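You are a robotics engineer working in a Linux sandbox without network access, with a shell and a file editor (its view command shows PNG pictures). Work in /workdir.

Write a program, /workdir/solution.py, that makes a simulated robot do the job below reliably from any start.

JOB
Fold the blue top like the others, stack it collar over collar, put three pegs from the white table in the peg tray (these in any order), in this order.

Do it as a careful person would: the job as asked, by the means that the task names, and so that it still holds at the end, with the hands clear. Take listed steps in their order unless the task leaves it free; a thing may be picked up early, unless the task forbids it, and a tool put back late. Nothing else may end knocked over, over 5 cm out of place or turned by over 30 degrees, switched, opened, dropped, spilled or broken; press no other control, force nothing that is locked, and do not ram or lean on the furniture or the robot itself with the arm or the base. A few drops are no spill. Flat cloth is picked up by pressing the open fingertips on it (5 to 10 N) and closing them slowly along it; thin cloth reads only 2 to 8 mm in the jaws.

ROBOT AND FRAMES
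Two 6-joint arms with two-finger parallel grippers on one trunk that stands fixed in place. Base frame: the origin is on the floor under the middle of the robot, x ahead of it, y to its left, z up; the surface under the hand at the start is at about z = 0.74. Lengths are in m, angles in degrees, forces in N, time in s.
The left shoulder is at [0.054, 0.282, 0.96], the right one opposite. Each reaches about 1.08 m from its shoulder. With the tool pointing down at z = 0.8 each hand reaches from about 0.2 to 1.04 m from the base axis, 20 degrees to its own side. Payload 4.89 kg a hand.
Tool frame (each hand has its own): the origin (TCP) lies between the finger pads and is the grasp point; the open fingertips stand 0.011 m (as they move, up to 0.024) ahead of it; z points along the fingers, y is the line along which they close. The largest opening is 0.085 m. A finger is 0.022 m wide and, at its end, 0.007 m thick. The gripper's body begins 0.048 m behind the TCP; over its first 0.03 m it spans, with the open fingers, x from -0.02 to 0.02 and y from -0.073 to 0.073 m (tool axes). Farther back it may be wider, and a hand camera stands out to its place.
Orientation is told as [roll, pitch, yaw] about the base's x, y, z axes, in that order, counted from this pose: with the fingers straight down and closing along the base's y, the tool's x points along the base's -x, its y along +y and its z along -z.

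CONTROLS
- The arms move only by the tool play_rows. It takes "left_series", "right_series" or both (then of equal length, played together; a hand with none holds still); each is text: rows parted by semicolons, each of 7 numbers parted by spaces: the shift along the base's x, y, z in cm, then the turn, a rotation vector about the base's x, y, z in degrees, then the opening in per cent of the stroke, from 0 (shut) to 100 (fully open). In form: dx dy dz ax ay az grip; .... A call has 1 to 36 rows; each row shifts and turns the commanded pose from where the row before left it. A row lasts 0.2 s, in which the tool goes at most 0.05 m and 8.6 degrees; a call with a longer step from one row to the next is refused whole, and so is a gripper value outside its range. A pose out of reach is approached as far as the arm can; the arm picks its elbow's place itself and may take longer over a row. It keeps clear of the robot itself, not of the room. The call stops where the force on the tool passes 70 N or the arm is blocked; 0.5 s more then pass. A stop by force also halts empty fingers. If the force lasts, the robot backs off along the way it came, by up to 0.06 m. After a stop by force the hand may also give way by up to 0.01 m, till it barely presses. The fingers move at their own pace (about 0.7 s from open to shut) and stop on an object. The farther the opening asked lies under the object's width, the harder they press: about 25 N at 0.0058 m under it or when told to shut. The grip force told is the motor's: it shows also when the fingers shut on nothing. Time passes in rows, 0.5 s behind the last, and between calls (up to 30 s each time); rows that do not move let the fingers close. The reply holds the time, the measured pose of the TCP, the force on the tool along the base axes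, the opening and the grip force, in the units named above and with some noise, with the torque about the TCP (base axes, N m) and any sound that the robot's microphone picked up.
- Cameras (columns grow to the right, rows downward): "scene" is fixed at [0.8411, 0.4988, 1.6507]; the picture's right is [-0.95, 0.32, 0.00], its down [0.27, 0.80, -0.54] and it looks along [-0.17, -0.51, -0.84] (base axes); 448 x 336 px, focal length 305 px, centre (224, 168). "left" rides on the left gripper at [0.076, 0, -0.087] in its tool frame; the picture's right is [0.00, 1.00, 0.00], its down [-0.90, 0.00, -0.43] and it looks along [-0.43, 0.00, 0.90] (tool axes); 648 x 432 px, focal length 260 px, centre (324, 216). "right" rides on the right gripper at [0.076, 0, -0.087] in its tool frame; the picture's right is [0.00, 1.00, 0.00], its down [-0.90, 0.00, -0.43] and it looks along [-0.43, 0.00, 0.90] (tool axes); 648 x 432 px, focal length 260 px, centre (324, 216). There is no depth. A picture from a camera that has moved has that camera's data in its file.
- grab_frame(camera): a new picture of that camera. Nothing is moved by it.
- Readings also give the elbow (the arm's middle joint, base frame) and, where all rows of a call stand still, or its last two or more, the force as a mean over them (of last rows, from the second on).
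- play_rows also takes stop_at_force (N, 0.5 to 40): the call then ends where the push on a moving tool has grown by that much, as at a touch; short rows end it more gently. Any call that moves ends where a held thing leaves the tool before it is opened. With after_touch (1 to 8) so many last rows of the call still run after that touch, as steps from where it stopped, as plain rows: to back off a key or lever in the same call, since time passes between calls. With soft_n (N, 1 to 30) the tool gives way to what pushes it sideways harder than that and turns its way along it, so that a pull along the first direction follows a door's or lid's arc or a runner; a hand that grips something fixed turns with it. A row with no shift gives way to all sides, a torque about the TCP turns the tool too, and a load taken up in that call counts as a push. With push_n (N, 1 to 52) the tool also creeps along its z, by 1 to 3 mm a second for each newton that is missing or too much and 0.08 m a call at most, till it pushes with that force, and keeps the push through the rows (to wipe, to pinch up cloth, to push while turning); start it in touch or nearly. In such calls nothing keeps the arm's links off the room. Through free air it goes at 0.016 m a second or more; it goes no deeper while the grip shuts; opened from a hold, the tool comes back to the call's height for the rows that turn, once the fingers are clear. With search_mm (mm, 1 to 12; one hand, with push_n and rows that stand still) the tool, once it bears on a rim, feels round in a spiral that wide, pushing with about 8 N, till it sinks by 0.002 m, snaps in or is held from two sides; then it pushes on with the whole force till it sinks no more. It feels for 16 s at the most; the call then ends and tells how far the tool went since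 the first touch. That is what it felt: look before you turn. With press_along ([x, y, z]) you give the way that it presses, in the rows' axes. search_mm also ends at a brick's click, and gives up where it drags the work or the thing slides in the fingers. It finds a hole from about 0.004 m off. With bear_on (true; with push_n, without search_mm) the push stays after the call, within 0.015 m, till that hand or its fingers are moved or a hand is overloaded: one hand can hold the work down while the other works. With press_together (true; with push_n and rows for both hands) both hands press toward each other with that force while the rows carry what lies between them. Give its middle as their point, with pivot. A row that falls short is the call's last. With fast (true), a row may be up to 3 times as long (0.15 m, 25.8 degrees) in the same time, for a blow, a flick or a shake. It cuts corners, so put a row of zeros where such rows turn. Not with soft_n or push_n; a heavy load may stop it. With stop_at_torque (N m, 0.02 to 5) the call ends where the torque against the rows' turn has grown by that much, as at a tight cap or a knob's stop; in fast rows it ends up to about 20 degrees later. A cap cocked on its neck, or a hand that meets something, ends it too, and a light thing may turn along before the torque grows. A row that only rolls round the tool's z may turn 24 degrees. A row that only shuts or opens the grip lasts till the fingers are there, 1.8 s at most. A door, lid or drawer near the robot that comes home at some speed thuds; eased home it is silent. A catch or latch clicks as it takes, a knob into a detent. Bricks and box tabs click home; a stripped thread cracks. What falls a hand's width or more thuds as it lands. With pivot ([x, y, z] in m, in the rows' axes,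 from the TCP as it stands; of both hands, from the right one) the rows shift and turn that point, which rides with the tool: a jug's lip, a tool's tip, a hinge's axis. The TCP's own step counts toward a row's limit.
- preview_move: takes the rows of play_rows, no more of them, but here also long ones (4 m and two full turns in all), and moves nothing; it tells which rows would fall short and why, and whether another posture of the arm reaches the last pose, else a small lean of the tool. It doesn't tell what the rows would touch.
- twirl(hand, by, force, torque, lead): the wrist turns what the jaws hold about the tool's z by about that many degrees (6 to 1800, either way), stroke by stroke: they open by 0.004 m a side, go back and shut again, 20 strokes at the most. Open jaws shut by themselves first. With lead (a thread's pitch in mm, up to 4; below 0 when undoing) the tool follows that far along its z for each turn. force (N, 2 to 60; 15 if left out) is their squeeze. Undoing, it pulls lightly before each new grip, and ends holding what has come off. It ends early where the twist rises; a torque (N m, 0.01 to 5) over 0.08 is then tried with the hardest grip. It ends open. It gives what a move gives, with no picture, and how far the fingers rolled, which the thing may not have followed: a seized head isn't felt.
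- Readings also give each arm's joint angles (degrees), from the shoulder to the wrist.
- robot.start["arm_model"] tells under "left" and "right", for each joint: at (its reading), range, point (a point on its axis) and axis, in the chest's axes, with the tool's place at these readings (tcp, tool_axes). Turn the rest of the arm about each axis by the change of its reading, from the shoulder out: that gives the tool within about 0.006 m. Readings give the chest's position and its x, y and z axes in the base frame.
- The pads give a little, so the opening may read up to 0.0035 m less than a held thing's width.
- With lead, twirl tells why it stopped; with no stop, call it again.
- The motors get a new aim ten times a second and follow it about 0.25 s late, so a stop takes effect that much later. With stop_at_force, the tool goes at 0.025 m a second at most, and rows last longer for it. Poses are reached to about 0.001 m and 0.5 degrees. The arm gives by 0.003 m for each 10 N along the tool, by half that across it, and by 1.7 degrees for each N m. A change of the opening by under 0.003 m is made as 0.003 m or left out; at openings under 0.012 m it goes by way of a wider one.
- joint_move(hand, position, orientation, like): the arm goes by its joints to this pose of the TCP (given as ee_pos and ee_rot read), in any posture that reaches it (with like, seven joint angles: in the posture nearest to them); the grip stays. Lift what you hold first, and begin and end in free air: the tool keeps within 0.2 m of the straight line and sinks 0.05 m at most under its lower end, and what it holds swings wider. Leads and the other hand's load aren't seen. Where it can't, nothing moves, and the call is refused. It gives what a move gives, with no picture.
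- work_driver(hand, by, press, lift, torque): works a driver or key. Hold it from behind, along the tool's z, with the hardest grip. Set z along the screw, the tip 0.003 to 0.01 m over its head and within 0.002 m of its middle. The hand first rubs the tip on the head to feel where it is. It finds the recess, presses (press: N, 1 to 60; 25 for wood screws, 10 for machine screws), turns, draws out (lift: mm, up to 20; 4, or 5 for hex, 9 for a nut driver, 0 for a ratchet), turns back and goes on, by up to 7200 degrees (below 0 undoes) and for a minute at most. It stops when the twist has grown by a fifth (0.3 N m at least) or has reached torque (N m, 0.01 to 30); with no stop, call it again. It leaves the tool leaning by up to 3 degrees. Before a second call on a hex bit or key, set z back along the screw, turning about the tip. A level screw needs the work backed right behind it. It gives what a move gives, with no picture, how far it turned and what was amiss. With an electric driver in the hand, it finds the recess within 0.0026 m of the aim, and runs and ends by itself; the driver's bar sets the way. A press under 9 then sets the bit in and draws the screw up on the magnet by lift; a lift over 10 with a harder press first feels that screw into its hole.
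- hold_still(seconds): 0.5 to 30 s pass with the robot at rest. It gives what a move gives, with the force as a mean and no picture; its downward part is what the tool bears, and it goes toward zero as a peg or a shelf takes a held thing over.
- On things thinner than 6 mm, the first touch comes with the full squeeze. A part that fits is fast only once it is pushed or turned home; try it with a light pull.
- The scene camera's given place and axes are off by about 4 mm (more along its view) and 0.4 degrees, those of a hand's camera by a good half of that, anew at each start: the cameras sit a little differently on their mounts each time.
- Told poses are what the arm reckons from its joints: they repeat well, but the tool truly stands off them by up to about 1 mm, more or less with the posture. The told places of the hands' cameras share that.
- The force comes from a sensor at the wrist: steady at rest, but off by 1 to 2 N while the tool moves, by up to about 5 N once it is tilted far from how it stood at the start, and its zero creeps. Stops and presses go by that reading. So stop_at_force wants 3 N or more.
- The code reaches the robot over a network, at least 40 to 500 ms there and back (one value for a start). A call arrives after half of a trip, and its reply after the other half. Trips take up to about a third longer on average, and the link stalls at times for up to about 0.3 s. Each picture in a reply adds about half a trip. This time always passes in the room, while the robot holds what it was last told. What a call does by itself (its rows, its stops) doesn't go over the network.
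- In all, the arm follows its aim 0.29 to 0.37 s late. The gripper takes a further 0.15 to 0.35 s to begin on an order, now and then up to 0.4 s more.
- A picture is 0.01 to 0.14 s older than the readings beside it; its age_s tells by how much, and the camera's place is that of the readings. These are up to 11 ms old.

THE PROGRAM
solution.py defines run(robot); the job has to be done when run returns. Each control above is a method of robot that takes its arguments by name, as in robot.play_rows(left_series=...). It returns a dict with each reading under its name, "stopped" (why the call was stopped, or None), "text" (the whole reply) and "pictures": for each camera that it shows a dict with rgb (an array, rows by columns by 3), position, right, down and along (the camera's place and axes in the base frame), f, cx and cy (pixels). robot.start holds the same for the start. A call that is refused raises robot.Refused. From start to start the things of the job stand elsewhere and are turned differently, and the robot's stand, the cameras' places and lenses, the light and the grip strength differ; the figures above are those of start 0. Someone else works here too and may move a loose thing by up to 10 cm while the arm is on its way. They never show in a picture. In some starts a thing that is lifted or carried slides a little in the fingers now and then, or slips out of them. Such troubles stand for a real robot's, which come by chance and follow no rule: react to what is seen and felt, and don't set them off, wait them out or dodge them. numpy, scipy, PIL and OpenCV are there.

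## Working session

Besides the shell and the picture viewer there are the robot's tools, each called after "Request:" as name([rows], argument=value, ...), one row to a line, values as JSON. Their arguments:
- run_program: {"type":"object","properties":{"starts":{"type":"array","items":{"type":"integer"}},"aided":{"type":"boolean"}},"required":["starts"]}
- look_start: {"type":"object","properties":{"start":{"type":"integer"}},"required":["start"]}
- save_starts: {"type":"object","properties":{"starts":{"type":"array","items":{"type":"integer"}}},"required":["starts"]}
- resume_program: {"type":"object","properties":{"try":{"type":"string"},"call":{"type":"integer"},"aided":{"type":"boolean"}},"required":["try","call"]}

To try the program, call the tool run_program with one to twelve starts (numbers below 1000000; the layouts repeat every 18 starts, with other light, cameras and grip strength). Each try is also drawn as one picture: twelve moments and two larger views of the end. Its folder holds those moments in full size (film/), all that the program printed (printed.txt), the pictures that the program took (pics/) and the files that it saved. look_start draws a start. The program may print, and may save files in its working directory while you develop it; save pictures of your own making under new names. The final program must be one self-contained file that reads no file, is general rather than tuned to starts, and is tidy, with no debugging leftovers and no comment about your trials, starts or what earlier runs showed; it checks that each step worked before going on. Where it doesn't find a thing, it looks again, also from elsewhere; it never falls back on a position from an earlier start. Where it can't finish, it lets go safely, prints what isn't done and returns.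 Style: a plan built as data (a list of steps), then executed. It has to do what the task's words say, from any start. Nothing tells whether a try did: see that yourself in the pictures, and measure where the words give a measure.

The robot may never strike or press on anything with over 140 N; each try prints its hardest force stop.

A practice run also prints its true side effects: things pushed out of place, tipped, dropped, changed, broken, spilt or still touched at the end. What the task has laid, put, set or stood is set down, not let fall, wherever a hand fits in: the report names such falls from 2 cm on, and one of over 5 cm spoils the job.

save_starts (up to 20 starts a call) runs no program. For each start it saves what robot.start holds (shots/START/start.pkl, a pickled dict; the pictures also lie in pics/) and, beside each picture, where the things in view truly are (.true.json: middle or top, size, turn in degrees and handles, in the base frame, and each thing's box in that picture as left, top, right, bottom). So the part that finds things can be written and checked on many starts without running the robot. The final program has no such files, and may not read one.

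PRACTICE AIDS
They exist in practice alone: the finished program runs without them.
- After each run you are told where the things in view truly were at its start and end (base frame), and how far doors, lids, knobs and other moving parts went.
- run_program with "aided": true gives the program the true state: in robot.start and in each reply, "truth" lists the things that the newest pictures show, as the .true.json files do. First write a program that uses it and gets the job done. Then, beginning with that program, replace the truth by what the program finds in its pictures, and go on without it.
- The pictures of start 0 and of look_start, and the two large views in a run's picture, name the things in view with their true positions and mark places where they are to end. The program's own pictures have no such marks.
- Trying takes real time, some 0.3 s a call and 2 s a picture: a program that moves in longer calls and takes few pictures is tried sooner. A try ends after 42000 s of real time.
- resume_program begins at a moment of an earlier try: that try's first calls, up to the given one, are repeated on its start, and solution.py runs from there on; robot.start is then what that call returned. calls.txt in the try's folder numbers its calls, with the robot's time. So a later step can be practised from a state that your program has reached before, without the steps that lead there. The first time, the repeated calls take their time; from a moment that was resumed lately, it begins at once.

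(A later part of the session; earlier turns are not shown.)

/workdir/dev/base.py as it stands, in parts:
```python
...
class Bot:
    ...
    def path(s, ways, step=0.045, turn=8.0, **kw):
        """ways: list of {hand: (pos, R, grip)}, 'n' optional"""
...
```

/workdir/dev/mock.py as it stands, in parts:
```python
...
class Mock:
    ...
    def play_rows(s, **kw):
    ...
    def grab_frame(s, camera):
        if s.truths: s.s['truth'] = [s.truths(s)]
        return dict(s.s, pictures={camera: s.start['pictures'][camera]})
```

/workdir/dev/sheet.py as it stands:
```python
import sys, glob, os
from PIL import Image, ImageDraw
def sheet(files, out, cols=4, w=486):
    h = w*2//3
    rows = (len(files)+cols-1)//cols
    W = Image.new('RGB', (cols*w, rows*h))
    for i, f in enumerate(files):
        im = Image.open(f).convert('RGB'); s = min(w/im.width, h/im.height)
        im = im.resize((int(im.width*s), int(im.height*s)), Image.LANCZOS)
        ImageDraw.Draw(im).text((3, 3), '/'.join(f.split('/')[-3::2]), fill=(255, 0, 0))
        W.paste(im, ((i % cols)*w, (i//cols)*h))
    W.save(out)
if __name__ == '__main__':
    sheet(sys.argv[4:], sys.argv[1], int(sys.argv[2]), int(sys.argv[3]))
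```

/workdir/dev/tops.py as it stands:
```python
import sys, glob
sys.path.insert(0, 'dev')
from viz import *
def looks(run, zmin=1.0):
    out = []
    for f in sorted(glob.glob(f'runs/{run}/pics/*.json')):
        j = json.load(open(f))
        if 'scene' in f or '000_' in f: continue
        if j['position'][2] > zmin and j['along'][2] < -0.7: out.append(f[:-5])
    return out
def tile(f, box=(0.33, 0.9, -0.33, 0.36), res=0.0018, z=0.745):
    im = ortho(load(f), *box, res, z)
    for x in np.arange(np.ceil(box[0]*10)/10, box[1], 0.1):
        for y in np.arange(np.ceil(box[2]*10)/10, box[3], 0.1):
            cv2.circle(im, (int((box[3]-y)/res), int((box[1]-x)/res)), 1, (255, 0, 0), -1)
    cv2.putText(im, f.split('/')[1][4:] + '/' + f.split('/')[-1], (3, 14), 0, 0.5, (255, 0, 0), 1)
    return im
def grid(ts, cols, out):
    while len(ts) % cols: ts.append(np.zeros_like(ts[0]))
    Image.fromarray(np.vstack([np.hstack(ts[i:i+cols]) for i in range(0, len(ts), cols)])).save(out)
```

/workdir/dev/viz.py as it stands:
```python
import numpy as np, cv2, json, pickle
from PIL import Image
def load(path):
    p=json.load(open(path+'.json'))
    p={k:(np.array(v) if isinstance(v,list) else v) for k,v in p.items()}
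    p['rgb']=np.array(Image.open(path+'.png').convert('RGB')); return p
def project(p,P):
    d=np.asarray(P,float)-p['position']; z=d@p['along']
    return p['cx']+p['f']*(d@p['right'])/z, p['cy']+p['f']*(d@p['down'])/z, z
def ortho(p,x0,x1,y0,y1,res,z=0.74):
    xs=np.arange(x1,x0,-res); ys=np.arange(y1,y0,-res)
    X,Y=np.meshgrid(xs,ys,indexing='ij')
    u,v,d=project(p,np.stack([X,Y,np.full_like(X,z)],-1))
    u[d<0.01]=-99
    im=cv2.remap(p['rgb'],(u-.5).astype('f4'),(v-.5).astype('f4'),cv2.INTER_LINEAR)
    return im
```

View /workdir/pics/a.png

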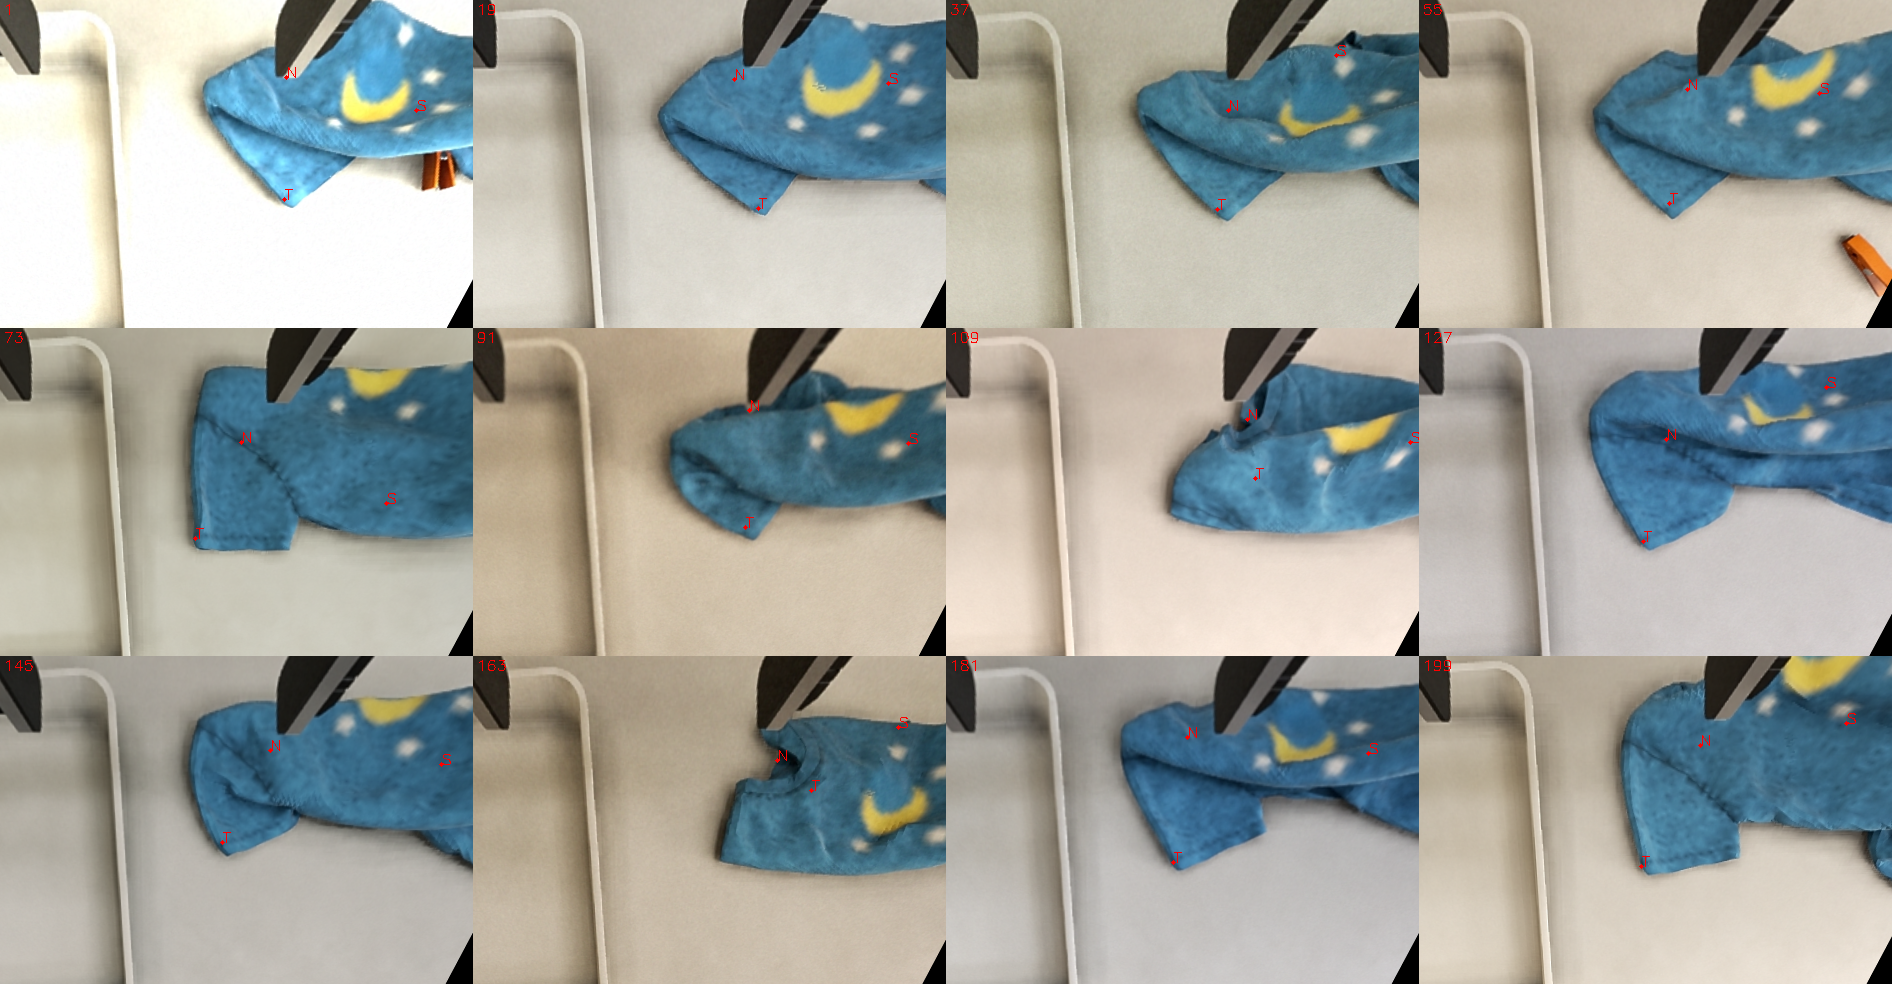

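```bash
cd /workdir; python3 -c "
import pickle
s=pickle.load(open('shots/1/start.pkl','rb'))
for h in ('left','right'):
    m=s['arm_model'][h]
    print(h, m if not isinstance(m,dict) else {k:(v if k!='joints' else None) for k,v in m.items()})
    if isinstance(m,dict) and 'joints' in m:
        for j in m['joints']: print('   ',j)
print(s['text'][:1500])
"; python3 dev/sheet.py pics/a.png 3 640 shots/{0,2,5,7,13,14}/pics/000_scene.png runs/006_start1/film/0{2,3,5}*.png
```

```text
left {'at': [6.59, -1.59, 0.0, 105.81, 104.22, 90.0, 6.57], 'range': [[-170.0, 170.0], [-95.0, 112.0], [0.0, 0.0], [2.0, 164.0], [-66.0, 273.0], [-170.0, 170.0], [-175.0, 175.0]], 'point': [[0.06, 0.42, 0.0], [0.0442, 0.2829, 0.0], [0.0442, 0.2829, 0.0], [0.0475, 0.4144, 0.4248], [0.425, 0.3708, 0.3285], [0.4104, 0.2446, 0.3285], [0.5097, 0.2332, 0.2285]], 'axis': [[0.0, 0.0, -1.0], [0.1147, 0.9934, 0.0], [0.0, 0.0, 0.0], [0.1147, 0.9934, 0.0], [-0.1147, -0.9934, 0.0], [0.9934, -0.1147, -0.0002], [0.0002, 0.0001, 1.0]], 'slides': [False, False, False, False, False, False, False], 'tcp': [0.5097, 0.2332, 0.0864], 'tool_axes': [[-1.0, 0.0003, 0.0002], [0.0003, 1.0, -0.0001], [-0.0002, -0.0001, -1.0]]}
right {'at': [1.7, 19.83, 0.0, 82.22, 102.1, 90.02, 1.71], 'range': [[-170.0, 170.0], [-95.0, 112.0], [0.0, 0.0], [2.0, 164.0], [-66.0, 273.0], [-170.0, 170.0], [-175.0, 175.0]], 'point': [[0.06, -0.42, 0.0], [0.0559, -0.2821, 0.0], [0.0559, -0.2821, 0.0], [0.2039, -0.4087, 0.3998], [0.5871, -0.3973, 0.318], [0.5833, -0.2704, 0.318], [0.6834, -0.2674, 0.2181]], 'axis': [[0.0, 0.0, 1.0], [-0.0297, 0.9996, 0.0], [0.0, 0.0, 0.0], [-0.0297, 0.9996, 0.0], [0.0297, -0.9996, 0.0], [-0.9996, -0.0297, -0.001], [0.001, -0.0003, -1.0]], 'slides': [False, False, False, False, False, False, False], 'tcp': [0.6835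, -0.2675, 0.076], 'tool_axes': [[-1.0, 0.0002, -0.001], [0.0002, 1.0, -0.0003], [0.001, -0.0003, -1.0]]}
t: 0.0
left_ee_pos: [0.5098, 0.233, 1.0463]
left_ee_rot: [0.0, 0.0, 0.0]
left_force: [0.0, 0.0, 0.0]
left_moment: [0.0, 0.0, 0.0]
left_grip_width: 0.0851
left_finger_force: 0.0
left_joint angles: [6.6, -1.6, 0.0, 105.8, 104.2, 90.0, 6.6]
left_elbow: [0.0481, 0.4139, 1.3849]
right_ee_pos: [0.6833, -0.2675, 1.0361]
right_ee_rot: [0.0, -0.1, 0.0]
right_force: [0.0, 0.0, 0.0]
right_moment: [0.0, 0.0, 0.0]
right_grip_width: 0.0851
right_finger_force: 0.0
right_joint angles: [1.7, 19.8, 0.0, 82.2, 102.1, 90.0, 1.7]
right_elbow: [0.204, -0.4091, 1.3599]
chest position: [-0.0003, -0.0001, 0.9601]
chest axes: [[1.0, -0.0002, 0.0], [0.0002, 1.0, 0.0], [0.0, 0.0, 1.0]]
```

View /workdir/pics/a.png

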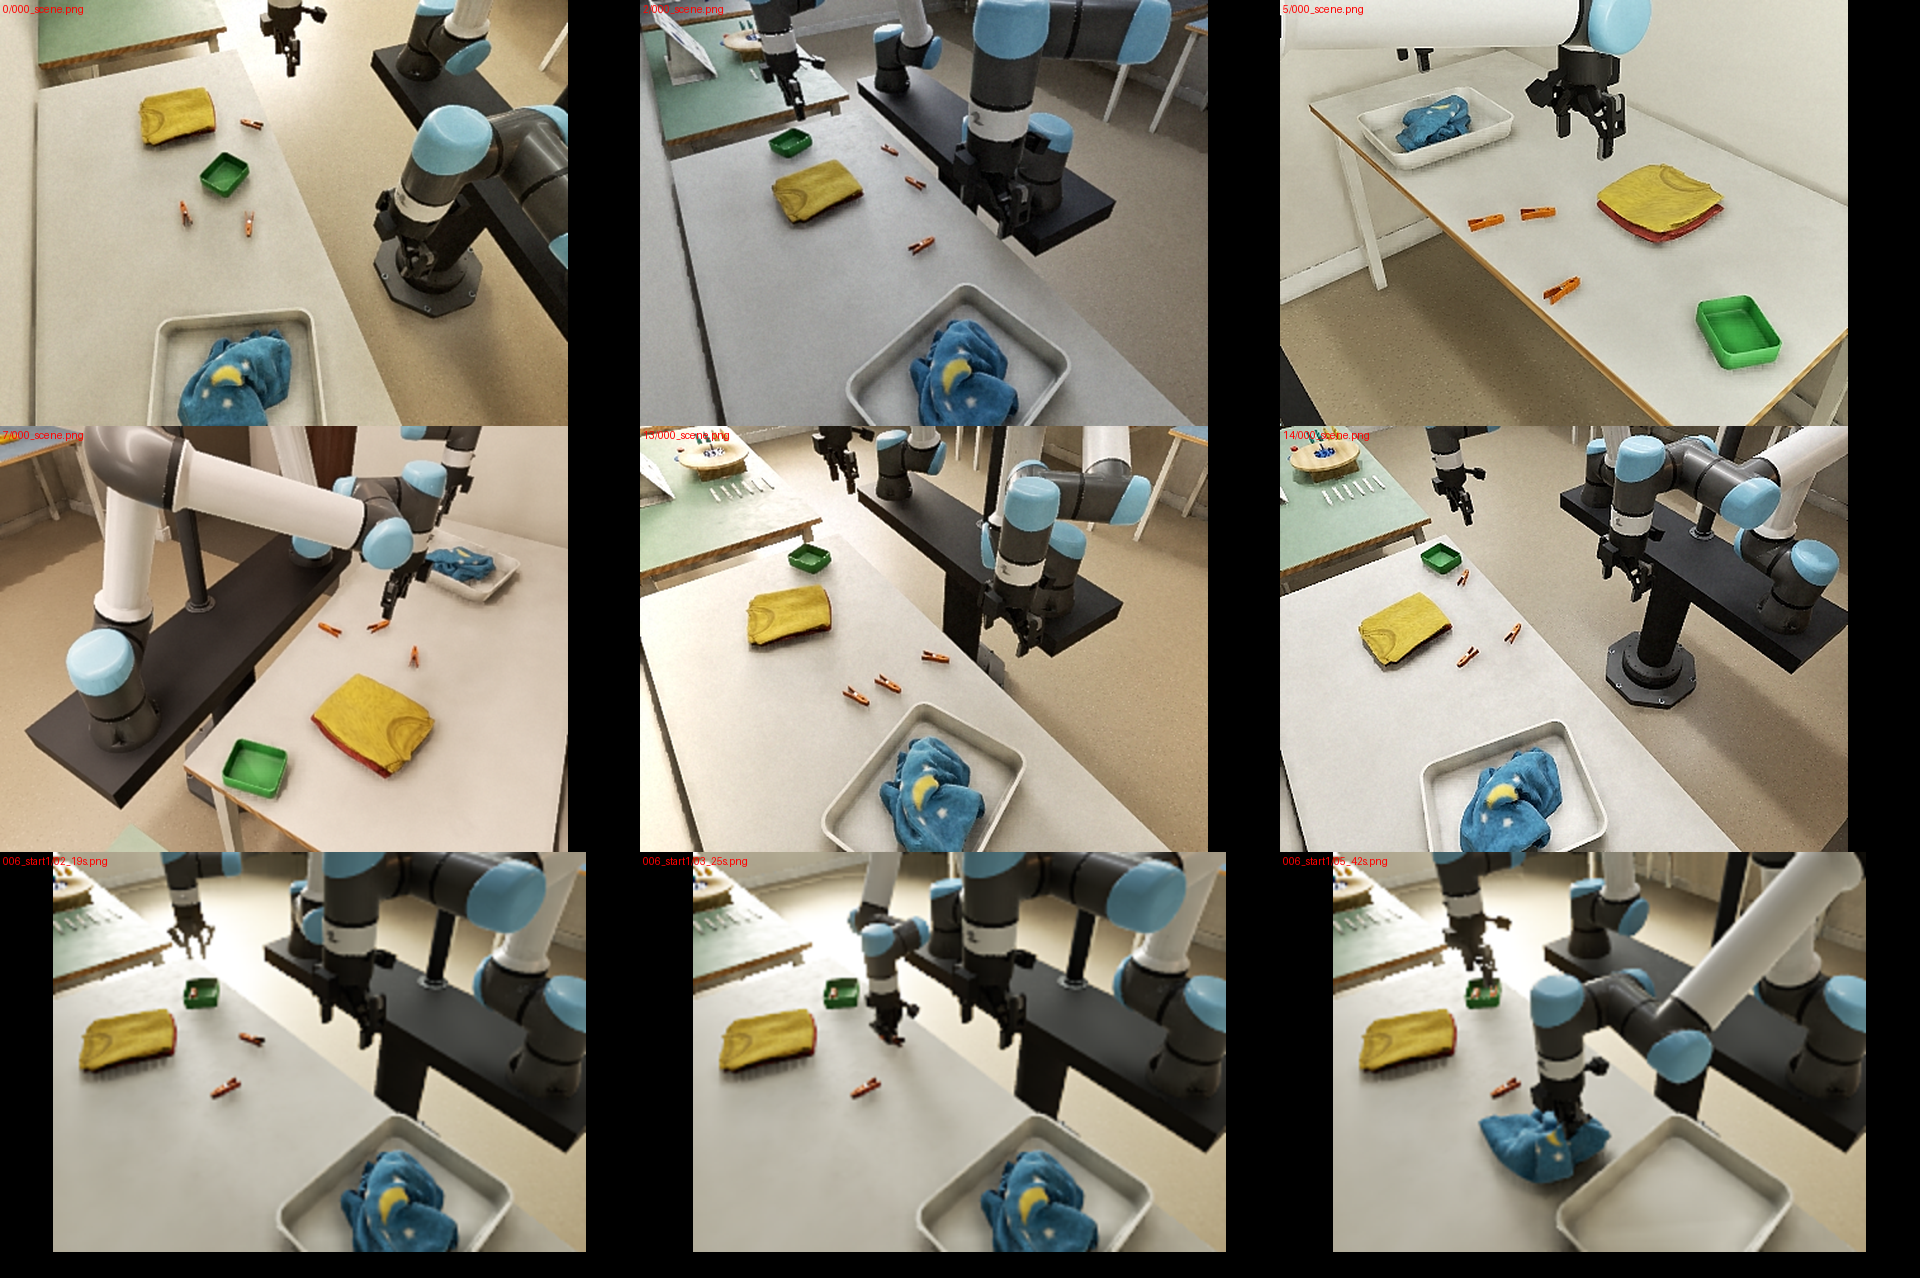

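```bash
cd /workdir; cat > dev/core.py <<'E'
import math
from dataclasses import dataclass

import cv2
import numpy as np
from scipy import ndimage
from scipy.optimize import minimize
from scipy.spatial.transform import Rotation

HANDS = ('left', 'right')
SIDE = {'left': 1.0, 'right': -1.0}
TABLE = 0.74            # height of the table top
STROKE = 0.085          # largest opening of the jaws
TIP = 0.024             # shut fingertips ahead of the TCP
DOWN = np.diag([-1.0, 1.0, -1.0])
X, Y = np.array([1.0, 0.0]), np.array([0.0, 1.0])


def unit(v):
    v = np.asarray(v, float)
    return v / np.linalg.norm(v)


def angle(v):
    return math.degrees(math.atan2(v[1], v[0]))


def direction(degrees):
    return np.array([math.cos(math.radians(degrees)), math.sin(math.radians(degrees))])


def normal(v):
    """v turned a quarter turn anticlockwise."""
    return np.array([-v[1], v[0]])


def wrap(degrees, period=360):
    return (degrees + period / 2) % period - period / 2


def other(hand):
    return 'right' if hand == 'left' else 'left'


def rotation(yaw, lean):
    """Tool axes for a yaw and a lean (the level way the fingers point, times degrees)."""
    swing = Rotation.from_rotvec([lean[1], -lean[0], 0], degrees=True)
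    return (swing * Rotation.from_euler('z', yaw, degrees=True)).as_matrix() @ DOWN


def heading(hand, p):
    """Way of the arm's plane when its wrist stands over p."""
    d = np.array([p[0] - 0.06, p[1] - 0.42 * SIDE[hand]])
    return angle(d) + SIDE[hand] * math.degrees(math.asin(min(1.0, 0.134 / np.linalg.norm(d))))


def span(hand, tip, lean):
    """Shoulder-to-wrist distance that a fingertip place and lean need (0.817 when stretched)."""
    z = rotation(0, lean)[:, 2]
    wrist = np.asarray(tip) - (0.242 + TIP) * z
    ahead = direction(heading(hand, wrist))
    joint = wrist - 0.1 * unit(np.cross(z, np.append(normal(ahead), 0)))
    return math.hypot((joint[:2] - [0.06, 0.42 * SIDE[hand]]) @ ahead, joint[2] - 0.96)


def lean_to_reach(hand, tip, lean, way=None, most=88):
    """The given lean, increased along way (by default outward) until the arm reaches tip."""
    way = direction(heading(hand, tip)) if way is None else way
    lean = np.asarray(lean, float)
    while span(hand, tip, lean) > 0.797 and np.linalg.norm(lean + way) < most:
        lean = lean + way
    return lean


def fingertip_lead(opening):
    """How far the fingertips stand ahead of the TCP."""
    return 0.011 + 0.93 * (math.sqrt(0.0571 ** 2 - (opening / 2 - 0.005) ** 2) - 0.043)


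def jaw_yaw(across, near):
    """Of the two yaws that close the jaws along across, the one nearer to near."""
    return near + wrap(angle(across) - 90 - near, 180)


@dataclass
class To:
    """A waypoint of the shut fingertips; what is left out stays as it was."""
    xy: object = None
    z: float = None
    yaw: float = None
    lean: object = None
    jaws: float = None
    rows: int = 1
    step: float = 0.047


class Arms:
    """Turns waypoints into rows and keeps the newest readings."""

    def __init__(self, robot):
        self.robot = robot
        self.reading = dict(robot.start)
        self.aim = {h: self.measured(h, self.width(h)) for h in HANDS}

    def width(self, hand):
        return self.reading[hand + '_grip_width']

    def force(self, hand):
        return np.array(self.reading[hand + '_force'], float)

    def xy(self, hand):
        return self.aim[hand][:2].copy()

    def z(self, hand):
        return self.aim[hand][2]

    def yaw(self, hand):
        return self.aim[hand][3]

    def measured(self, hand, jaws):
        """Pose from the readings: fingertips x, y, z, yaw, lean x, lean y, opening."""
        turn = Rotation.from_euler('xyz', self.reading[hand + '_ee_rot'], degrees=True).as_matrix()
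        z = -turn[:, 2]
        tip = np.array(self.reading[hand + '_ee_pos']) + TIP * z
        lean = z[:2] / max(np.linalg.norm(z[:2]), 1e-9) * math.degrees(math.acos(np.clip(-z[2], -1, 1)))
        spin = (rotation(0, lean) @ DOWN).T @ turn
        ahead = heading(hand, tip)
        return np.array([*tip, ahead + wrap(angle(spin[:, 0]) - ahead), *lean, jaws])

    @staticmethod
    def resolve(hand, before, to):
        pose = before.copy()
        for index, value in ((slice(0, 2), to.xy), (2, to.z), (3, to.yaw), (slice(4, 6), to.lean), (6, to.jaws)):
            if value is not None:
                pose[index] = value
        pose[4:6] = lean_to_reach(hand, pose[:3], pose[4:6])
        return pose

    @staticmethod
    def row(a, b):
        ra, rb = rotation(a[3], a[4:6]), rotation(b[3], b[4:6])
        shift = b[:3] - a[:3] - TIP * (rb[:, 2] - ra[:, 2])
        turn = Rotation.from_matrix(rb @ ra.T).as_rotvec(degrees=True)
        return np.array([*shift * 100, *turn, np.clip(b[6] / STROKE * 100, 0, 100)])

    def move(self, ways, **options):
        """Plays {hand: [To, ...]}, the hands in step. Returns why it stopped early, or None."""
        poses = {h: [self.aim[h]] for h in ways}
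        for i in range(max(map(len, ways.values()))):
            tos = {h: w[i] if i < len(w) else To() for h, w in ways.items()}
            ends = {h: (poses[h][-1], self.resolve(h, poses[h][-1], tos[h])) for h in ways}
            count = max(t.rows for t in tos.values())
            for h, (a, b) in ends.items():
                parts = np.linspace(a, b, 7)
                rows = np.array([self.row(p, q) for p, q in zip(parts, parts[1:])]) * 6
                count = max(count, math.ceil(np.linalg.norm(rows[:, :3], axis=1).max() / 100 / tos[h].step),
                            math.ceil(np.linalg.norm(rows[:, 3:6], axis=1).max() / 8.3))
            for h, (a, b) in ends.items():
                poses[h] += list(np.linspace(a, b, count + 1)[1:])
        total = len(next(iter(poses.values()))) - 1
        for first in range(0, total, 36):
            parts = {h: p[first:first + 37] for h, p in poses.items()}
            series = {h + '_series': '; '.join(' '.join('%.4f' % v for v in self.row(a, b)) for a, b in zip(p, p[1:]))
                      for h, p in parts.items()}
            reply = self.robot.play_rows(**series, **options)
            self.reading.update(reply)
            stopped = reply['stopped']
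            for h, p in parts.items():
                now = self.measured(h, p[-1][6])
                off = self.row(now, p[-1])
                astray = np.linalg.norm(off[:3]) > 1.2 or np.linalg.norm(off[3:6]) > 4
                self.aim[h] = now if reply['stopped'] or astray else p[-1]
                if astray and not stopped:
                    stopped = 'the %s hand fell short' % h
            if stopped:
                return stopped
        return None

    def picture(self, camera):
        reply = self.robot.grab_frame(camera=camera)
        self.reading.update(reply)
        return reply['pictures'][camera]


CELL = 0.002
GRID = np.stack(np.meshgrid(np.arange(0.1, 1.45, CELL), np.arange(-1.0, 1.4, CELL), indexing='ij'), -1)


def top_view(picture, z):
    """The picture laid on the level plane at height z, and where it is in view."""
    d = np.dstack([GRID, np.full(GRID.shape[:2], z)]) - picture['position']
    depth = np.maximum(d @ picture['along'], 1e-3)
    u = (picture['cx'] - 0.5 + picture['f'] * (d @ picture['right']) / depth).astype('f4')
    v = (picture['cy'] - 0.5 + picture['f'] * (d @ picture['down']) / depth).astype('f4')
    rgb = cv2.GaussianBlur(picture['rgb'].astype('f4'), (0, 0), 0.7)
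    seen = (u > 1) & (u < rgb.shape[1] - 2) & (v > 1) & (v < 250)
    return cv2.remap(rgb, u, v, cv2.INTER_LINEAR), seen


def cell(p):
    return ((np.asarray(p) - GRID[0, 0]) / CELL).T


class Cloth:
    """Silhouette of the blue top on a level plane, from one or more pictures."""

    def __init__(self, pictures, z=TABLE + 0.005):
        total, weight = np.zeros(GRID.shape[:2]), np.zeros(GRID.shape[:2])
        for picture in pictures:
            rgb, seen = top_view(picture, z)
            tint = (rgb[..., 2] - rgb[..., 0]) / (rgb[..., 2] + rgb[..., 0] + 20)
            blue = seen & (tint > 0.2)
            near = seen & ~blue & ndimage.binary_dilation(blue, iterations=15)
            if blue.sum() < 100:
                continue
            low, high = np.median(tint[near]), np.median(tint[blue])
            trust = seen / (0.1 ** 2 + ((GRID - picture['position'][:2]) ** 2).sum(-1)) ** 2
            total += trust * np.clip((tint - low) / (high - low), -2, 1)
            weight += trust
        self.seen = weight > 0
        level = total / np.maximum(weight, 1e-9)
        labels, count = ndimage.label(level > 0.4)
        sizes = np.bincount(labels.ravel(), minlength=2)[1:]
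        self.mask = ndimage.binary_fill_holes(labels == 1 + np.argmax(sizes))
        self.area = self.mask.sum() * CELL ** 2
        self.moon = GRID[self.mask & (level < -0.4)]
        self.points = GRID[self.mask]
        rims = cv2.findContours(self.mask.astype('u1'), cv2.RETR_EXTERNAL, cv2.CHAIN_APPROX_NONE)[0]
        self.rim = rims[0][:, 0, ::-1] * CELL + GRID[0, 0] if rims else np.zeros((0, 2))
        self.depth = (ndimage.distance_transform_edt(self.mask) - ndimage.distance_transform_edt(~self.mask)) * CELL

    def inside(self, points):
        """Distance from the outline, positive on the cloth."""
        return ndimage.map_coordinates(self.depth, cell(points), order=1, mode='nearest')

    def extreme(self, way, near=None, radius=0.05):
        """The point of the outline that stands out farthest along way."""
        rim = self.rim if near is None else self.rim[np.linalg.norm(self.rim - near, axis=1) < radius]
        if len(rim) == 0:
            return None
        score = rim @ unit(way)
        best = rim[score > score.max() - 0.003]
        return best[np.argmin(np.linalg.norm(best - best.mean(0), axis=1))]

    def fit(self, outline, turns):
        """Best place for a part of the pattern's outline (the cloth lies to its left): (frame, share that fits)."""
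        ends = np.asarray(outline, float)
        points = np.vstack([np.linspace(a, b, max(2, int(np.linalg.norm(b - a) / 0.008)), endpoint=False)
                            for a, b in zip(ends, ends[1:])])
        inward = np.array([unit(normal(d)) for d in np.gradient(points, axis=0)]) * 0.008
        probes = np.vstack([points + inward, points - inward])
        wanted = np.repeat([0.008, -0.008], len(points))
        middle = points.mean(0)

        def misses(turn, places):
            placed = Frame((0, 0), turn).at(*(probes - middle).T)
            spots = (places[:, None] + placed).reshape(-1, 2)
            return np.abs(self.inside(spots).reshape(len(places), -1) - wanted)

        def cost(turn, places):
            return np.minimum(misses(turn, places), 0.025).mean(1)

        low, high = self.rim.min(0), self.rim.max(0)
        places = np.mgrid[low[0]:high[0]:0.016, low[1]:high[1]:0.016].reshape(2, -1).T
        coarse = []
        for turn in turns:
            costs = cost(turn, places)
            coarse.append((costs.min(), turn, *places[costs.argmin()]))
        fits = [minimize(lambda q: cost(q[0] * 300, q[None, 1:])[0], [turn / 300, x, y], method='Powell',
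                         options={'direc': np.eye(3) * 0.004, 'xtol': 0.02}) for _, turn, x, y in sorted(coarse)[:3]]
        best = min(fits, key=lambda f: f.fun).x
        turn = best[0] * 300
        share = (misses(turn, best[None, 1:]) < 0.012).mean()
        return Frame(best[1:] - Frame((0, 0), turn).at(*middle), turn), share

    def box(self, along):
        """Frame of the smallest rectangle round the cloth, its first axis nearest to along, and its size."""
        corners = cv2.boxPoints(cv2.minAreaRect(self.rim.astype('f4')))
        turn = angle(along) + wrap(angle(corners[1] - corners[0]) - angle(along), 90)
        local = Frame((0, 0), turn).local(self.points)
        low, high = np.percentile(local, [1, 99], axis=0)
        return Frame(Frame((0, 0), turn).at(*(low + high) / 2), turn), (high - low) / 0.98


class Frame:
    """A place and a turn on the table: u is its first axis, v lies to the left of it."""

    def __init__(self, origin, turn):
        self.origin, self.turn = np.asarray(origin, float), turn
        self.u = direction(turn)
        self.v = normal(self.u)

    def at(self, a, b):
        return self.origin + np.multiply.outer(a, self.u) + np.multiply.outer(b, self.v)

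    def local(self, points):
        return (np.asarray(points) - self.origin) @ np.array([self.u, self.v]).T


# Half of the top's outline: distance below the collar's tips, distance from the middle.
NECK, SHOULDER, CUFF_TOP, CUFF_LOW = (0.0, 0.056), (0.049, 0.153), (0.13, 0.272), (0.212, 0.2)
ARMPIT, HEM = (0.199, 0.173), (0.478, 0.17)
HALF = np.array([(0.478, 0.0), HEM, ARMPIT, CUFF_LOW, CUFF_TOP, (0.082, 0.215), SHOULDER, (0.016, 0.072), NECK, (0.014, 0.0)])


def half(side, points=HALF):
    """Those points on the given side of the pattern, ordered anticlockwise."""
    return (np.asarray(points) * [1, side])[::int(side)]


WHOLE = np.vstack([half(1), half(-1)[1:]])
FLANK = np.vstack([[(0.36, 0.171)], HALF[2:]])
E
cat > /tmp/v.py <<'E'
import sys,time; sys.path.insert(0,'dev')
from tops import *
from core import *
ts=[]
for s in [1,19,37,55,73,91,109,127,145,163,181,199]:
    L=looks(f'006_start{s}'); L=[l for l in L if load(l)['position'][2]>1.2]
    if len(L)<2: continue
    t0=time.time(); c=Cloth([load(L[0]),load(L[1])]); t1=time.time()
    box=(0.33,0.9,-0.33,0.36); res=0.0015
    im=tile(L[1],box,res)
    px=lambda p: np.int32(np.stack([(box[3]-p[:,1])/res,(box[1]-p[:,0])/res],-1))
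    cv2.polylines(im,[px(c.rim)],True,(0,0,0),1)
    out=[]
    for side,col in ((1,(255,0,0)),(-1,(0,160,0))):
        f,sh=c.fit(half(side,FLANK),range(0,360,8)); out.append((round(sh,2),round(f.turn)))
        cv2.polylines(im,[px(f.at(*half(side,FLANK).T))],False,col,1)
    print(s,out,round(c.area,3),len(c.moon),round(t1-t0,2),round(time.time()-t1,2))
    ts.append(im)
grid(ts,4,'pics/a.png')
E
python3 /tmp/v.py
```

```text
1 [(np.float64(0.93), 214), (np.float64(0.77), 222)] 0.128 206 0.46 1.21
19 [(np.float64(0.92), 219), (np.float64(0.73), 223)] 0.129 246 0.33 0.92
37 [(np.float64(1.0), 220), (np.float64(0.66), 223)] 0.132 253 0.4 0.62
55 [(np.float64(0.99), 219), (np.float64(0.65), 223)] 0.128 247 0.38 0.76
73 [(np.float64(0.8), 216), (np.float64(0.76), 228)] 0.126 264 0.46 0.82
91 [(np.float64(0.94), 217), (np.float64(0.65), 221)] 0.126 276 0.39 0.91
109 [(np.float64(0.81), 245), (np.float64(0.65), 328)] 0.086 112 0.43 0.76
127 [(np.float64(1.0), 219), (np.float64(0.75), 223)] 0.133 233 0.42 1.14
145 [(np.float64(0.96), 221), (np.float64(0.68), 223)] 0.132 243 0.34 1.18
163 [(np.float64(0.62), 99), (np.float64(0.67), 44)] 0.036 0 0.43 0.27
181 [(np.float64(0.94), 219), (np.float64(0.58), 225)] 0.128 249 0.45 1.16
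199 [(np.float64(1.0), 218), (np.float64(0.74), 221)] 0.129 235 0.53 0.84
```

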